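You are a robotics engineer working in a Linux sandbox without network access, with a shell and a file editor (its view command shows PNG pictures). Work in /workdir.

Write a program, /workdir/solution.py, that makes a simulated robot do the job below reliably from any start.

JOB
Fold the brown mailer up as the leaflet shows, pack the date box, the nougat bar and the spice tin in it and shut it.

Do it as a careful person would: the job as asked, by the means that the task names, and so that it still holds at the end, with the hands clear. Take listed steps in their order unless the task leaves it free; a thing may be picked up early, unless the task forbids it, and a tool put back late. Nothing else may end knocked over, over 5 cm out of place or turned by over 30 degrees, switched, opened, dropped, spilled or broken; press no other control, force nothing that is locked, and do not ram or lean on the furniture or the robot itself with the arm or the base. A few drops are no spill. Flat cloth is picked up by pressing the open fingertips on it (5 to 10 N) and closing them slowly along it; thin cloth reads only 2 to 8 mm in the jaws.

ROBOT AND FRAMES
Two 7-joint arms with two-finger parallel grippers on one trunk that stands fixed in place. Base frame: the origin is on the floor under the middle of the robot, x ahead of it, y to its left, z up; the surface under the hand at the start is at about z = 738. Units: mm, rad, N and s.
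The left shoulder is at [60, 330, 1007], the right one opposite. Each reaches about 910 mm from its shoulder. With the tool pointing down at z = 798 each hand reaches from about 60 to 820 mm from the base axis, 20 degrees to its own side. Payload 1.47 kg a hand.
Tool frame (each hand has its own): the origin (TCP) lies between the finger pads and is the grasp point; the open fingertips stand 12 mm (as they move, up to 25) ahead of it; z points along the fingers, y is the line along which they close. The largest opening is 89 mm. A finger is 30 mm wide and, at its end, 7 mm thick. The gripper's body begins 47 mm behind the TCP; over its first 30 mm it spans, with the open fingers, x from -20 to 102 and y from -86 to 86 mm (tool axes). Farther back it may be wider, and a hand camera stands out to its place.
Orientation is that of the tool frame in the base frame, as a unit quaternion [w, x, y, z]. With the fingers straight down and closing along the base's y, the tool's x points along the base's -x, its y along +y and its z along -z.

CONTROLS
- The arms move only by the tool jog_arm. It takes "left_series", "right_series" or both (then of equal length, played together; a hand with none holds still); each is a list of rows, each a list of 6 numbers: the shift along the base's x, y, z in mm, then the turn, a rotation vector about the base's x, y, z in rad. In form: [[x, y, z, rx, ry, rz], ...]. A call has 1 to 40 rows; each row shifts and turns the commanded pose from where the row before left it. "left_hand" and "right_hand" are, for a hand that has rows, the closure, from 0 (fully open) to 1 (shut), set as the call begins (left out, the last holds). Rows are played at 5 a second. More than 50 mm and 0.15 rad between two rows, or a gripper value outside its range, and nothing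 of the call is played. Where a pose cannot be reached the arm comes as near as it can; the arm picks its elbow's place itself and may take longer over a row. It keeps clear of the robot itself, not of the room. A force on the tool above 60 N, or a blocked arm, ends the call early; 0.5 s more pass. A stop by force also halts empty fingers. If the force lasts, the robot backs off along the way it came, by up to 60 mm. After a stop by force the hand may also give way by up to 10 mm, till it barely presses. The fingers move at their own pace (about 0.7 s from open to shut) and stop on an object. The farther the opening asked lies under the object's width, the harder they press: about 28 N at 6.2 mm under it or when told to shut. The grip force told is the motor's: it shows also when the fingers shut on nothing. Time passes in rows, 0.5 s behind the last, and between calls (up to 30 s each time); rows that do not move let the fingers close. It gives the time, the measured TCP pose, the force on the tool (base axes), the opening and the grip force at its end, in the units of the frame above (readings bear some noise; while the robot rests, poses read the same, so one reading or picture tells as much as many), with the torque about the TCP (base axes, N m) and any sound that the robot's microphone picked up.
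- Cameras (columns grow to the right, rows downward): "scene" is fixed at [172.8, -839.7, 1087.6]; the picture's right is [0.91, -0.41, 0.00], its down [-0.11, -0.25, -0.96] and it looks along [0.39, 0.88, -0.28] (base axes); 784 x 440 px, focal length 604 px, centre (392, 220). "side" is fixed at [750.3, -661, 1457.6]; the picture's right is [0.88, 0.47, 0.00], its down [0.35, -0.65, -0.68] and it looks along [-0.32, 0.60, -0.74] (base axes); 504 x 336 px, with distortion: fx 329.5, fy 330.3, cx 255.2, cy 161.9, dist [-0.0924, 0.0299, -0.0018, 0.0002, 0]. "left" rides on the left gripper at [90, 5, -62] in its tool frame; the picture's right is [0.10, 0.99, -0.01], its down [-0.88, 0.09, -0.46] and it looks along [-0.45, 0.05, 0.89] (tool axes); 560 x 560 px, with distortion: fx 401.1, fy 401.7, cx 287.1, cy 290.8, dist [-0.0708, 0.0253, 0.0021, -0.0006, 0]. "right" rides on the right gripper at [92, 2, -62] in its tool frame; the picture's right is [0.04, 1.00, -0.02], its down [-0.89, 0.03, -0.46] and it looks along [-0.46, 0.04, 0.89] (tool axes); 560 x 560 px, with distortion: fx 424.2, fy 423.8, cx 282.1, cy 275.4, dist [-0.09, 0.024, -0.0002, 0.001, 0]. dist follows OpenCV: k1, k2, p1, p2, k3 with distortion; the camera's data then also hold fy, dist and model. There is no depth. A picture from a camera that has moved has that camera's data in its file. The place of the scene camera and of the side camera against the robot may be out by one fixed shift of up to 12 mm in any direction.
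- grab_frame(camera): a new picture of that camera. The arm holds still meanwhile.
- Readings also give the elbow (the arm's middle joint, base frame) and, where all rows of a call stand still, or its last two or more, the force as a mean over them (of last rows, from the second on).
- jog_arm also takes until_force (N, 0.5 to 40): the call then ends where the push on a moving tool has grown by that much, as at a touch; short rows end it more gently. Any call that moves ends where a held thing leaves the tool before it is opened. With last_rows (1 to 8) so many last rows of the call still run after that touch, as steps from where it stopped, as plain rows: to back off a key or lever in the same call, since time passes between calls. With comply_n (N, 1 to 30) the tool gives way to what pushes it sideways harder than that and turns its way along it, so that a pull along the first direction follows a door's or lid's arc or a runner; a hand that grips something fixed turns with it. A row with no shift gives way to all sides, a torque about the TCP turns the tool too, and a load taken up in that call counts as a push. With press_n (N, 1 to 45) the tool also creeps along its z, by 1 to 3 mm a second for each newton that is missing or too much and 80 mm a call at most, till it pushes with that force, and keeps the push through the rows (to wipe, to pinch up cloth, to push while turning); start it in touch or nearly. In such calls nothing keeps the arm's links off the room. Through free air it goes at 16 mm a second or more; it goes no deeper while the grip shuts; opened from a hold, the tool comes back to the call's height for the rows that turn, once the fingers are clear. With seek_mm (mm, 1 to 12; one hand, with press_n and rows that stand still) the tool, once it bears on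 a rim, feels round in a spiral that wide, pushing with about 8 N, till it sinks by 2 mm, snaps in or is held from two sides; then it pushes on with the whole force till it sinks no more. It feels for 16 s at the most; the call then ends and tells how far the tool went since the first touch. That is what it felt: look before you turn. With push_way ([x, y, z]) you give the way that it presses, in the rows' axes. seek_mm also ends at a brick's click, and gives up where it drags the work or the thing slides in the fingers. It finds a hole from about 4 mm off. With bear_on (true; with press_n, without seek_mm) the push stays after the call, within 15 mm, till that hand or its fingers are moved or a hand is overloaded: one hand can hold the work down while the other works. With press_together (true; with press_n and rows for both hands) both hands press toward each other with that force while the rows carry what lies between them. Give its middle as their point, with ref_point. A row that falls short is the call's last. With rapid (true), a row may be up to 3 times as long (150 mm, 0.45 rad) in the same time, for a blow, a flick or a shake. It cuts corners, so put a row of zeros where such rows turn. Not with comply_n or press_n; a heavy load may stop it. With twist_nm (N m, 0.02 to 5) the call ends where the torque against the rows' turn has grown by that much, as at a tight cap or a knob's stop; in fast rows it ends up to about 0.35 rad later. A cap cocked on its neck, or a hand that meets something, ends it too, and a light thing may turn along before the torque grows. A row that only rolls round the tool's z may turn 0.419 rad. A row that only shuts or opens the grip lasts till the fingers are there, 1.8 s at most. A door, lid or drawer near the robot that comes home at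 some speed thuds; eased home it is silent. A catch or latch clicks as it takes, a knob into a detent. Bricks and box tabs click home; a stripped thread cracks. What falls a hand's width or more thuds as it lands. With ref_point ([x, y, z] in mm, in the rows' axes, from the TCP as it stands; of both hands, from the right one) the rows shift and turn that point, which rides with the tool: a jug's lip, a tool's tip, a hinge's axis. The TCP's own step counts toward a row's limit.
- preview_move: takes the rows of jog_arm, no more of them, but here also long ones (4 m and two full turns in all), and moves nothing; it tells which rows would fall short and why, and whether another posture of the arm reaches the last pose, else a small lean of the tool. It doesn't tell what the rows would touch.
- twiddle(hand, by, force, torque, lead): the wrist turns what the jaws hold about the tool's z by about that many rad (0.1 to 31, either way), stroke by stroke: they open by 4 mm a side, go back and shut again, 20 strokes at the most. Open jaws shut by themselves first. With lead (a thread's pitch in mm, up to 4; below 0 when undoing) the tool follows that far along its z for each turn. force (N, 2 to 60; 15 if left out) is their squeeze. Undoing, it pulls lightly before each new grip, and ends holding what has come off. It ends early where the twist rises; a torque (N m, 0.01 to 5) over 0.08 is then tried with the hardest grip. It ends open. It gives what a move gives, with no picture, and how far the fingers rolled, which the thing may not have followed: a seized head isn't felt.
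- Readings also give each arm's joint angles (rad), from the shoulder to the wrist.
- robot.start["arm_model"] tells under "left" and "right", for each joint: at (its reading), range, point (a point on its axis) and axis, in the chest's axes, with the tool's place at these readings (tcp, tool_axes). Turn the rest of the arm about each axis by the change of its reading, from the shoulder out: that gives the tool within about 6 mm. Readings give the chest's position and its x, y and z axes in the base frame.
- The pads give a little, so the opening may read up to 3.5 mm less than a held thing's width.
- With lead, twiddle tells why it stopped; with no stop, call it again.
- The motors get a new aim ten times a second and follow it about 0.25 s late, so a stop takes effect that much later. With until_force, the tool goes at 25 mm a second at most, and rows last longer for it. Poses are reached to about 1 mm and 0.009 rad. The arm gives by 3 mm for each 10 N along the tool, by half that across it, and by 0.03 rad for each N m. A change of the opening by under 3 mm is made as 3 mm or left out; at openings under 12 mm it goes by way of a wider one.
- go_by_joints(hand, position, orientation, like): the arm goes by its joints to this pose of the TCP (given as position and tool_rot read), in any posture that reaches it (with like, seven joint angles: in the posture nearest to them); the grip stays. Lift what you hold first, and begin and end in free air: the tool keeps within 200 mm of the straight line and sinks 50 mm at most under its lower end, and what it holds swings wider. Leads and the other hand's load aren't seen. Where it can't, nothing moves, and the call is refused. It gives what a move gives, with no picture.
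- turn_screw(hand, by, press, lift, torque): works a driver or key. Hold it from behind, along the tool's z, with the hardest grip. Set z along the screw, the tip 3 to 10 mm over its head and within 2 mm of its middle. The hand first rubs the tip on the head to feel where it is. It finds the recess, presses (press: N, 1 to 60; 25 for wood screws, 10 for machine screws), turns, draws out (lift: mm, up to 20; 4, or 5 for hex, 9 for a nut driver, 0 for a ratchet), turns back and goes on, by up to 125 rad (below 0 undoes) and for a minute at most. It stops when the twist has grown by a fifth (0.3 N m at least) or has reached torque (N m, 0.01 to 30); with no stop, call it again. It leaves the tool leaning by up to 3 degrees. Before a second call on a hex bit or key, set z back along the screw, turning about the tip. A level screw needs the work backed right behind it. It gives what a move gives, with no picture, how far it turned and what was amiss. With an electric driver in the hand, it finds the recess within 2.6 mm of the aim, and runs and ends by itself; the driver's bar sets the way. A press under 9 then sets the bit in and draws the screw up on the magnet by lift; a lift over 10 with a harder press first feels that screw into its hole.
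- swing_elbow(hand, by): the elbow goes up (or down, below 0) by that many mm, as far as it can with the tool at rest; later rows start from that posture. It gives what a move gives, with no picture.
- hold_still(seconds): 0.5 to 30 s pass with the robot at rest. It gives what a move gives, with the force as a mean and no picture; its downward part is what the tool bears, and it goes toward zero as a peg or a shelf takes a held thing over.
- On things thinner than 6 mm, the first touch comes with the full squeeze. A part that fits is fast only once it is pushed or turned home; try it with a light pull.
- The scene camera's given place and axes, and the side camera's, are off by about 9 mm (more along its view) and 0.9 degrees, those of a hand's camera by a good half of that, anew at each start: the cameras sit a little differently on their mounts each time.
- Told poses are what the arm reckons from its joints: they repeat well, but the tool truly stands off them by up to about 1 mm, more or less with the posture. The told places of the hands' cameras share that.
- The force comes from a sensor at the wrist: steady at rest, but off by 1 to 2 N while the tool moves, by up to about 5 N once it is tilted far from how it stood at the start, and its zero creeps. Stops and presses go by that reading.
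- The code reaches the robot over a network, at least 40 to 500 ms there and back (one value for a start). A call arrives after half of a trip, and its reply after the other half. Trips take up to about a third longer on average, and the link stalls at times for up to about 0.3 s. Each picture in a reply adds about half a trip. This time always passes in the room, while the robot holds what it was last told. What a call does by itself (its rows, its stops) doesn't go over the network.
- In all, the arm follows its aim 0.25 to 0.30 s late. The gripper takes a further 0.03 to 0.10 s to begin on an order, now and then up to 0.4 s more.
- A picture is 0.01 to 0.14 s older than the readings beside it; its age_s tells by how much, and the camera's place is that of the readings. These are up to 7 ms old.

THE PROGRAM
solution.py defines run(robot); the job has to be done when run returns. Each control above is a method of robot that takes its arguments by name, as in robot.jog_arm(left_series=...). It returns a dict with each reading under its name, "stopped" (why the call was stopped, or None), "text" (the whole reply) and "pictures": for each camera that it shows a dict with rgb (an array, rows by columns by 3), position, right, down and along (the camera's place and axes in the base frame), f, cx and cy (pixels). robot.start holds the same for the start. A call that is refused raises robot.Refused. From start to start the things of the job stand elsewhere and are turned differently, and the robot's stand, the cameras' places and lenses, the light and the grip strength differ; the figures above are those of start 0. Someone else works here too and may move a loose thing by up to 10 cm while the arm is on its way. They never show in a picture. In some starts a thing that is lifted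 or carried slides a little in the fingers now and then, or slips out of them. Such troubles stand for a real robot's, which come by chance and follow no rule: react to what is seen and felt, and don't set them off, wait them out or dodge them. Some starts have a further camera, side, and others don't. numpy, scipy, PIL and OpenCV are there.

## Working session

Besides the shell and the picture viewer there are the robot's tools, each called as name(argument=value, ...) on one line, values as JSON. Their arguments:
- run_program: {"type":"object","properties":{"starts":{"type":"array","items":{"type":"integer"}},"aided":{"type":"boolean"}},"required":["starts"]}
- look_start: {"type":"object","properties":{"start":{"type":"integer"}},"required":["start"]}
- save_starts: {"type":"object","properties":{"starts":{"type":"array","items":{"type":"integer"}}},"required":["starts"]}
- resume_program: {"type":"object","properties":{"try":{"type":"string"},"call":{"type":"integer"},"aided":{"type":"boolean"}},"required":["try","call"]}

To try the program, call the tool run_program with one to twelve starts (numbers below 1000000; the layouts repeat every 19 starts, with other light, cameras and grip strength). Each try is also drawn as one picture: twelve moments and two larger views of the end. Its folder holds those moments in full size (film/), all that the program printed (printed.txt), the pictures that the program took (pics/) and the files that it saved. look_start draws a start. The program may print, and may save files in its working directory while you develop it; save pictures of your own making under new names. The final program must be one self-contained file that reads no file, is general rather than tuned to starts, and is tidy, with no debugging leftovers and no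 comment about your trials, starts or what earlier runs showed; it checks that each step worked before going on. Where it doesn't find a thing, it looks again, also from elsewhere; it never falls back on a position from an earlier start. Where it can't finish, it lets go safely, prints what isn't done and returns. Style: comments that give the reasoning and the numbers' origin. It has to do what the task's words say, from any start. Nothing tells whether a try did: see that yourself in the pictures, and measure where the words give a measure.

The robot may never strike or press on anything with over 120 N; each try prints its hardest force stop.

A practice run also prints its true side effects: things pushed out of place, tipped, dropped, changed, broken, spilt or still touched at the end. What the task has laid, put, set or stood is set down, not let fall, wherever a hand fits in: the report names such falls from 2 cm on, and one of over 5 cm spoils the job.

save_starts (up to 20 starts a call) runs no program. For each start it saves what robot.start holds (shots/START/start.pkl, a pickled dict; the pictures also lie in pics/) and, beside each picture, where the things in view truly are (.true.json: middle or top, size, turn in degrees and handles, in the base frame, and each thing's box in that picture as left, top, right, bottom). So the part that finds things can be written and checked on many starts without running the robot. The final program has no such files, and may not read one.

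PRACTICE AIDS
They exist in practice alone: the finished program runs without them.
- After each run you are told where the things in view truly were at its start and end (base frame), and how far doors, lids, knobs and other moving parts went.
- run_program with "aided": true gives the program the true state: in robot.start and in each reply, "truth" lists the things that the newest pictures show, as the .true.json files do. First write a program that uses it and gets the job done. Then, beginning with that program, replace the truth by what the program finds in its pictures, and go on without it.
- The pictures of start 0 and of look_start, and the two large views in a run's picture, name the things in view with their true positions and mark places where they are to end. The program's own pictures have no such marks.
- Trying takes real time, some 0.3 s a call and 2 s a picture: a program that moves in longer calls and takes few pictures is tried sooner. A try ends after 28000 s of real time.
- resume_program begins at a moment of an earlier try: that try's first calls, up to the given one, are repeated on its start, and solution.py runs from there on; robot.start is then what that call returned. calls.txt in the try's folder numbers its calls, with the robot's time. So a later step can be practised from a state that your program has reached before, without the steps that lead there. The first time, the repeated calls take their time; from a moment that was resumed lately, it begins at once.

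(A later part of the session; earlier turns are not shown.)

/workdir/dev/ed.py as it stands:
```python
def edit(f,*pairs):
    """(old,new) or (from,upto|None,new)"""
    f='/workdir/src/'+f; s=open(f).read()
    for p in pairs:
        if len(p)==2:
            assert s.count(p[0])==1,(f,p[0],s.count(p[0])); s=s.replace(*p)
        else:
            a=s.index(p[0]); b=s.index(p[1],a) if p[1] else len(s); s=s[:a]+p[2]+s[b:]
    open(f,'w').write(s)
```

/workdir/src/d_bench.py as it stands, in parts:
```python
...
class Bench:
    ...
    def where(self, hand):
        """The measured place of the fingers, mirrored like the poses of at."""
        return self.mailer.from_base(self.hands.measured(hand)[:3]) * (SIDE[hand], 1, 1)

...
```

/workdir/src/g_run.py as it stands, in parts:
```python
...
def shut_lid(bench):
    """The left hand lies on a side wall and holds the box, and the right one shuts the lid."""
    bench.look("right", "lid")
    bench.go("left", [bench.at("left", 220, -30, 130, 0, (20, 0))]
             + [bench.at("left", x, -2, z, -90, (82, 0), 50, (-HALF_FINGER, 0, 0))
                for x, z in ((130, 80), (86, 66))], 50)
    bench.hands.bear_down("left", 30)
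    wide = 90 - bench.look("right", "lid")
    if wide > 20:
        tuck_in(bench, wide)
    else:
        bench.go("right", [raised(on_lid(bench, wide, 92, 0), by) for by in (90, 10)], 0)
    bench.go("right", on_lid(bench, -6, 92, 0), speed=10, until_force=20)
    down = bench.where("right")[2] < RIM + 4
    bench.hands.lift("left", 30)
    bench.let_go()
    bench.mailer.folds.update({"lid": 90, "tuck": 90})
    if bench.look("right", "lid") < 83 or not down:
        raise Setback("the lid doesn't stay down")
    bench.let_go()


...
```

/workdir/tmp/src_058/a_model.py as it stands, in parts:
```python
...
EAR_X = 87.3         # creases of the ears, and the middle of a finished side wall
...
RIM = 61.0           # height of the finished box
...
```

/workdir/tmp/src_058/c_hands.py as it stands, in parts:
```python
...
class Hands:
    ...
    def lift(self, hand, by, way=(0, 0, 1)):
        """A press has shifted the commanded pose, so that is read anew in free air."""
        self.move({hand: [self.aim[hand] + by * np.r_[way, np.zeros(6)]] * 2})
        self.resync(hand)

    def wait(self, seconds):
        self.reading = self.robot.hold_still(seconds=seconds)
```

```bash
cd /workdir && cut -c1-210 runs/061_start11/log.txt | sed 's/L\[8[^R]*R/R/' | sed -n 8,60p
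```

```text
 596 tuck_in:1603 t1160 R[0.1 81.0 134.6]F[-0.3 -0.6 -0.5]w88.8/0 
 597 tuck_in:1605 t1165 R[-0.4 -60.3 118.0]F[0.9 1.8 1.0]w88.8/0.7 
 598 tuck_in:1606 t1166 R[-0.9 -44.2 117.8]F[0.4 0.2 1.2]w55.9/0.1 
 599 tuck_in:1607 t1168 R[-0.8 -10.0 91.0]F[-0.0 -2.7 2.1]w56.8/1.7 
 600 tuck_in:1608 t1170 R[-0.3 -18.1 79.0]F[-2.1 3.0 6.1]w58.0/6.4 
 601 tuck_in:1609 t1171 R[-1.2 -62.4 68.3]F[-0.2 0.7 1.0]w55.7/1.4 stopped in row 3 (right hand): the held thing left the tool
 602 tuck_in:1609 t1172 R[-0.1 -63.1 69.0]F[-0.6 -0.2 0.6]w55.2/0.5 
 603 tuck_in:1611 t1173 R[-0.2 -54.1 67.9]F[-0.7 -0.6 0.7]w38.0/0.1 
 604 tuck_in:1611 t1174 R[-0.1 -45.7 67.3]F[-0.5 -1.4 0.3]w20.5/0.5 
 605 tuck_in:1611 t1175 R[0.1 -34.6 68.0]F[0.3 -0.9 -0.1]w0.0/21 
@607 tucked lid:84.7 z63.1 right lid wing:90.6 z42.1 tuck flap:94.5 z42.1 front wall:89.4 z30.1 left lid wing:90.2 z42.1
 608 x:1794 t1178 R[0.4 -35.9 56.9]F[-2.7 2.4 10.1]w0.0/22 
@610 pressed lid:91.3 z56.1 right lid wing:90.6 z35.1 tuck flap:88.2 z29.1 front wall:89.3 z30.1 left lid wing:90.2 z35.1
 611 up:1792 t1180 R[0.2 -35.0 57.1]F[0.4 -0.5 0.1]w0.0/21 
 612 up:1792 t1181 R[0.6 -35.8 60.6]F[-0.1 -0.2 -0.5]w0.0/21 
 613 up:1792 t1182 R[0.3 -35.6 64.0]F[-0.0 -0.1 -0.4]w0.0/21 
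 614 up:1792 t1183 R[0.2 -35.1 67.6]F[-0.0 -0.5 -0.5]w0.0/21 
 615 up:1792 t1184 R[0.4 -34.8 70.0]F[-0.1 -0.3 -0.4]w0.0/21 
 616 up:1792 t1186 R[-0.1 -34.1 77.0]F[-0.0 -0.6 -0.2]w0.0/20 
 617 up:1792 t1188 R[-0.1 -26.8 99.8]F[-0.0 -0.6 -0.3]w0.0/21 
@619 up right lid wing:90.6 z35.1 lid:91.2 z57.1 tuck flap:88.4 z29.1 front wall:89.3 z30.1 left lid wing:90.2 z35.1
 620 up:1793/wait t1199 L[83.7 0.3 74.9]F[-0.3 -2.0 29.8]w49.9/0.1 
@622 10s right lid wing:90.6 z36.1 lid:91.0 z57.1 tuck flap:88.6 z29.1 front wall:89.3 z30.1 left lid wing:90.2 z36.1
 623 x:1797 t1202 R[0.7 -35.8 56.9]F[-2.1 3.1 8.2]w0.0/22 
 624 x:1798/wait t1228 R[0.9 -36.0 56.9]F[-1.6 2.8 7.9]w0.0/22 
@626 pressed 25 lid:91.2 z56.1 right lid wing:90.6 z35.1 tuck flap:88.4 z29.1 front wall:89.2 z30.1 left lid wing:90.2 z35.1
 627 up:1792 t1229 R[-0.4 -36.0 58.1]F[0.4 -0.2 -0.4]w0.0/22 
 628 up:1792 t1230 R[-0.0 -36.6 61.5]F[0.2 -0.4 -0.3]w0.0/21 
 629 up:1792 t1232 R[0.1 -36.2 64.8]F[0.1 -0.3 -0.3]w0.0/21 
 630 up:1792 t1233 R[-0.1 -35.9 67.9]F[-0.0 -0.1 -0.7]w0.0/21 
 631 up:1792 t1234 R[-0.3 -35.4 71.2]F[0.2 -0.8 -0.6]w0.0/21 
 632 up:1792 t1235 R[-0.2 -34.7 77.8]F[-0.0 -0.2 0.0]w0.0/21 
 633 up:1792 t1238 R[0.3 -26.3 100.3]F[0.2 -0.5 0.1]w0.0/21 
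@635 up right lid wing:90.6 z35.1 lid:91.1 z57.1 tuck flap:88.5 z29.1 front wall:89.3 z30.1 left lid wing:90.2 z35.1
 636 up:1793/wait t1248 L[83.7 0.5 74.9]F[-0.3 -1.7 29.8]w49.9/0.5 
@638 10s right lid wing:90.6 z36.1 lid:90.9 z57.1 tuck flap:88.7 z29.1 front wall:89.3 z30.1 left lid wing:90.2 z36.1
 639 x:1801/lift t1250 L[85.3 1.7 87.9]F[-0.6 0.0 0.2]w49.9/0.2 
@641 left off right lid wing:90.6 z36.1 lid:90.9 z57.1 tuck flap:88.7 z30.1 front wall:89.3 z30.1 left lid wing:90.2 z36.1
 642 ease_off:571 t1251 R[0.3 -26.7 99.2]F[0.1 -0.6 -0.1]w17.9/0 
 643 free:693/lift t1252 R[0.2 -27.0 189.5]F[0.1 0.2 -0.4]w17.9/0.1 
 644 ease_off:571 t1253 L[88.9 1.6 88.6]F[-0.5 0.1 0.5]w68.1/0 
 645 free:693/lift t1255 L[178.4 1.8 102.2]F[-0.4 0.2 0.5]w68.1/0 
 646 let_go:708 t1261 L[229.1 -52.4 154.9]F[-0.9 0.9 0.0]w68.1/0 R[-230.1 -46.8 149.3]F[0.2 -0.3 -0.4]w17.9/0 
 647 x:1805/look t1264 R[-149.5 -1.1 257.3]F[0.1 -0.7 -0.4]w88.8/0.1 
@648 look [504.6 16.3 738.9 93.4] err[0.6 0.6 -0.4] sh[0.86 0.86 0.86 0.86] F=89 B=89 LW=92(91) LI=90(86) RW=92(90)
90.0
@650 end right lid wing:90.6 z36.1 left lid wing:90.2 z36.1
## The mailer is folded, packed and shut.
## end t1264 real 226 cpu 3
```

```bash
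cd /workdir; dev/st 058_start12 16 0 210 | sed -n 3,28p; dev/st 058_start12 16 1 210 | sed -n 3,24p; for r in 058_start8 058_start9 058_start14 054_start4 054_start6 054_start7; do echo $r; grep "tuck_in" runs/$r*/log.txt | sed -n 4,7p | sed 's/L\[8[^R]*R/R/' | cut -c1-130; done
```

```text
@618 look [492.6 16.7 744.7 86.3] err[-0.1 1.1 -0.2] sh[0.72 0.72 0.72 0.72] F=89 B=89 L=-38(-40) T=74(73) LW=94(91) RW=92(91)
 619 shut_lid:1615 t1434 L[82.5 -3.0 80.9]F[1 -1 -0]w49.6/0 
 620 shut_lid:1618/bear_down t1436 L[82.0 -2.1 74.9]F[3 3 31]w50.0/1.2 
 621 shut_lid:1619/look t1438 L[82.0 -2.1 74.9]F[3 3 31]w50.0/0.8 R[-150.1 0.3 257.2]F[0 -0 1]w88.8/0 
@622 look [492.7 16.7 744.7 86.1] err[0.1 1.1 -0.4] sh[0.70 0.70 0.70 0.70] F=89(89) B=89(90) L=-38(-40) T=74(73) LW=94(91) LT=90(94) RW=92(91)
 623 tuck_in:1601 t1443 L[81.9 -1.8 74.9]F[2 2 31]w50.0/0.5 R[0.2 81.7 134.5]F[0 -0 1]w88.8/0 
 624 tuck_in:1603 t1448 L[81.9 -1.8 74.9]F[2 1 31]w49.6/0.2 R[0.4 -58.9 117.4]F[1 2 2]w88.8/0.4 
 625 tuck_in:1604 t1449 L[81.9 -1.8 74.9]F[2 1 31]w49.6/0.2 R[0.2 -43.6 119.1]F[1 -0 4]w56.0/0.3 
 626 tuck_in:1605 t1452 L[81.9 -1.9 74.9]F[2 1 31]w49.6/0.4 R[-0.7 -10.2 91.6]F[-0 -3 4]w55.5/1.4 
 627 tuck_in:1606 t1454 L[81.9 -1.9 74.9]F[2 1 30]w49.6/0.4 R[-0.4 -17.6 80.6]F[-3 5 8]w58.0/6.8 
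 628 tuck_in:1607 t1456 L[88.7 -12.7 75.1]F[4 -20 26]w51.6/5.2 R[8.4 -44.6 75.7]F[-5 30 23]w62.4/26 
 629 tuck_in:1609 t1458 L[88.5 -12.3 75.1]F[4 -18 26]w51.1/4.1 R[8.0 -42.0 76.5]F[0 17 18]w58.4/28 
 630 tuck_in:1609 t1460 L[87.1 -10.4 74.9]F[4 -15 27]w50.0/0.1 R[7.3 -40.7 78.5]F[4 4 14]w58.0/27 
 631 tuck_in:1609 t1461 L[85.5 -8.4 74.9]F[3 -12 29]w49.2/0.1 R[4.4 -36.2 79.3]F[4 -2 14]w58.0/26 
 632 shut_lid:1624 t1464 L[84.8 -7.6 74.6]F[3 -11 28]w49.6/0 R[3.9 -37.0 81.1]F[-3 1 10]w53.2/26 stopped in row 9 (right hand): touch
 633 shut_lid:1626/lift t1466 L[87.0 -0.1 84.2]F[2 -8 -10]w50.8/3.7 R[8.8 -34.4 86.0]F[-2 7 18]w51.1/26 
 634 ease_off:571 t1468 L[90.9 0.9 82.7]F[1 -0 -8]w68.4/0.1 R[7.5 -38.6 85.5]F[0 0 16]w47.2/27 
 635 free:693/lift t1470 L[176.7 2.5 102.8]F[1 -0 1]w68.8/0.2 R[7.5 -38.7 85.0]F[1 -2 15]w46.8/26 
 636 ease_off:571 t1471 R[7.5 -40.1 88.1]F[-0 -0 3]w65.2/1 
 637 free:693/lift t1473 R[7.4 -40.2 177.1]F[0 -0 2]w64.8/0.2 
 638 let_go:708 t1480 L[232.3 -32.8 155.4]F[0 -0 1]w68.8/0 R[-227.2 -62.9 155.3]F[0 -0 2]w64.8/0 
 639 shut_lid:1629/look t1483 R[-149.9 -0.1 257.2]F[0 -0 1]w88.8/0.1 
@640 look [505.7 23.8 744.7 88.9] err[0.7 -0.2 -0.5] sh[0.66 0.74 0.66 0.74] F=89 B=89 L=40(38) T=90(73) LW=94(93) LT=90(95) LI=90(84) RW=92(91)
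## Setback while trying to shut the lid: the lid doesn't stay down
 641 let_go:708 t1488 L[230.2 -30.1 155.3]F[1 -0 0]w68.8/0.1 R[-229.4 -39.3 162.6]F[0 0 2]w88.8/0 
@643 look [505.8 23.9 744.7 89.1] err[0.8 -0.1 -0.2] sh[0.73 0.73 0.73 0.73] F=89 B=89 L=40(38) T=90(73) LW=94(93) LT=90(95) LI=90(84) RW=92(91)
 644 shut_lid:1615 t1499 L[83.6 -2.2 80.7]F[1 -1 0]w49.6/0.1 
 645 shut_lid:1618/bear_down t1501 L[83.9 -1.5 74.9]F[3 3 31]w50.0/0.9 
 646 shut_lid:1619/look t1502 L[83.9 -1.5 74.9]F[3 3 31]w50.0/0.7 R[-150.0 1.0 257.6]F[0 -0 2]w88.8/0.1 
@647 look [505.5 23.4 744.7 89.2] err[0.9 0.1 -0.5] sh[0.68 0.68 0.68 0.68] F=89(89) B=89(91) L=40(38) T=90(73) LW=94(93) LT=90(95) LI=90(85) RW=92(91)
 648 tuck_in:1601 t1507 L[84.0 -1.8 75.0]F[2 3 32]w50.0/0.4 R[-0.1 -32.8 139.9]F[0 -0 2]w88.8/0 
 649 tuck_in:1603 t1510 L[84.0 -1.8 75.0]F[3 3 32]w50.0/0.9 R[0.5 -59.3 118.5]F[0 0 2]w88.8/0 
 650 tuck_in:1604 t1512 L[84.0 -1.8 75.0]F[3 3 32]w50.0/0.4 R[-0.2 -43.7 119.1]F[1 -0 3]w56.0/0.1 
 651 tuck_in:1605 t1514 L[84.0 -1.8 75.0]F[3 3 32]w50.0/0.9 R[0.1 -9.6 91.4]F[-0 -3 3]w56.4/1.9 
 652 tuck_in:1606 t1517 L[84.0 -1.8 75.0]F[3 2 31]w50.0/1.1 R[0.3 -17.6 80.1]F[-3 4 8]w58.0/6.9 
 653 tuck_in:1607 t1519 L[88.5 -12.2 75.0]F[3 -15 27]w50.4/2 R[7.3 -44.5 73.5]F[-3 5 7]w58.0/6.1 stopped in row 3 (right hand): the held thing left the tool
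 654 tuck_in:1607 t1521 L[88.5 -12.8 75.1]F[2 -16 29]w50.4/1.1 R[7.3 -46.5 72.9]F[-3 4 7]w57.6/7.4 stopped in row 2 (right hand): the held thing left the tool
 655 tuck_in:1607 t1523 L[87.1 -10.7 74.9]F[1 -13 30]w49.2/0.2 R[5.7 -56.3 69.6]F[-1 1 4]w55.5/1.9 stopped in row 2 (right hand): the held thing left the tool
 656 tuck_in:1607 t1524 L[87.1 -10.6 74.9]F[2 -13 30]w49.2/0 R[5.3 -57.2 69.6]F[1 9 7]w57.2/6.3 
 657 tuck_in:1609 t1526 L[86.4 -10.2 75.1]F[1 -13 30]w49.6/0 R[4.1 -52.9 70.2]F[2 2 8]w44.8/25 
 658 tuck_in:1609 t1528 L[84.1 -6.9 74.9]F[-0 -8 29]w49.2/0.2 R[-0.4 -48.0 72.3]F[-1 -3 8]w41.6/23 
 659 tuck_in:1609 t1531 L[83.5 -5.4 74.8]F[0 -6 30]w49.2/0 R[-2.4 -42.5 73.5]F[-2 -7 9]w40.0/24 
 660 shut_lid:1624 t1533 L[83.4 -5.2 74.8]F[1 -5 30]w49.2/0 R[-2.3 -42.4 68.5]F[-6 -6 26]w40.4/25 
 661 shut_lid:1626/lift t1535 L[85.8 1.2 88.7]F[1 -1 0]w49.6/0.1 R[-1.7 -40.3 65.3]F[-5 -4 23]w40.8/26 
 662 ease_off:571 t1536 L[89.2 1.1 89.5]F[1 -1 0]w67.7/0.1 R[-1.4 -40.7 64.8]F[-5 -4 22]w40.8/26 
 663 free:693/lift t1539 L[178.8 0.4 100.5]F[1 -0 0]w67.7/0.1 R[-0.7 -40.6 64.7]F[-4 -4 21]w40.8/26 
 664 ease_off:571 t1540 R[3.4 -41.0 64.6]F[0 -0 2]w58.9/0 
058_start8
 575 tuck_in:1605 t1253 R[0.0 -7.7 92.2]F[-0 -3 2]w56.8/2.2 stops so far: 1, the hardest at 60 N
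 576 tuck_in:1606 t1255 R[0.3 -15.2 80.4]F[-2 4 7]w58.5/7.4 stops so far: 1, the hardest at 60 N
 577 tuck_in:1607 t1257 R[2.9 -55.5 69.1]F[-0 -0 2]w55.1/0.4 stops so far: 1, the hardest at 60 N | stopped in row 3 (right hand):
 578 tuck_in:1607 t1258 R[2.4 -59.9 69.7]F[2 4 4]w56.1/2.9 stops so far: 1, the hardest at 60 N
058_start9
 551 tuck_in:1605 t1132 R[-0.8 -10.0 92.4]F[0 -2 2]w56.3/1.7 
 552 tuck_in:1606 t1134 R[-0.5 -17.9 80.3]F[-2 5 5]w58.3/6.1 
 553 tuck_in:1607 t1135 R[-0.4 -55.4 72.7]F[-1 2 1]w56.3/0.4 stopped in row 3 (right hand): the held thing left the tool
 554 tuck_in:1607 t1136 R[0.0 -63.1 69.4]F[-0 1 1]w56.0/0.5 
058_start14
 543 tuck_in:1605 t1097 R[-0.1 -10.6 91.5]F[0 -3 3]w56.8/1.6 
 544 tuck_in:1606 t1099 R[0.1 -17.5 79.9]F[-3 5 7]w58.8/7.4 
 545 tuck_in:1607 t1100 R[1.1 -60.3 69.7]F[-0 1 2]w56.1/1.1 stopped in row 3 (right hand): the held thing left the tool
 546 tuck_in:1607 t1101 R[0.6 -62.5 69.7]F[1 1 2]w56.1/1.1 
054_start4
 519 tuck_in:1603 t1171 R[-0.4 -9.1 91.8]F[-0 -3 2]w56.4/1.8 
 520 tuck_in:1604 t1172 R[0.0 -17.3 79.4]F[-2 4 6]w58.5/6.7 
 521 tuck_in:1605 t1174 R[-0.2 -59.8 70.4]F[1 0 1]w55.9/0.6 stopped in row 3 (right hand): the held thing left the tool
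 522 tuck_in:1605 t1175 R[0.3 -61.9 69.2]F[1 1 1]w56.4/0.6 
054_start6
 669 tuck_in:1603 t1529 R[-0.3 -9.8 91.5]F[-1 -2 3]w56.5/1.3 
 670 tuck_in:1604 t1532 R[0.2 -17.3 79.4]F[-2 4 6]w58.0/7.7 
 671 tuck_in:1605 t1533 R[-0.1 -60.9 69.2]F[0 2 2]w55.4/1.1 stopped in row 3 (right hand): the held thing left the tool
 672 tuck_in:1605 t1534 R[0.4 -62.3 68.6]F[-0 2 1]w55.4/0.6 
054_start7
 634 tuck_in:1603 t1289 R[-0.9 -8.8 91.4]F[0 -3 1]w56.3/1.6 stops so far: 1, the hardest at 60 N
 635 tuck_in:1604 t1291 R[-0.5 -16.9 79.5]F[-2 5 6]w58.0/7.3 stops so far: 1, the hardest at 60 N
 636 tuck_in:1605 t1292 R[0.0 -59.7 69.2]F[1 2 0]w55.6/1.4 stops so far: 1, the hardest at 60 N | stopped in row 3 (right hand): t
 637 tuck_in:1605 t1293 R[-0.3 -62.7 69.2]F[0 1 -0]w55.6/0.8 stops so far: 1, the hardest at 60 N
```

```bash
cd /workdir && python - <<'E'
import sys; sys.path.insert(0,'dev')
from ed import edit
edit('g_run.py',
('''    """The left hand lies on a side wall and holds the box, and the right one shuts the lid."""
''','''    """The left hand lies on a side wall and holds the box, and the right one shuts the lid. The
    left fingertips keep to the wall's outer half, since the lid's edge passes close by it."""
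'''),
("((130, 80), (86, 66))","((130, 80), (EAR_X + 2.5, 66))"),
('''    down = bench.where("right")[2] < RIM + 4
    bench.hands.lift("left", 30)
''','''    down = bench.where("right")[2] < RIM + 2
    bench.hands.wait(8)
    bench.hands.lift("right", 40)
    bench.hands.lift("left", 30)
'''))
E
dev/mk
```

```text
(no output)
```

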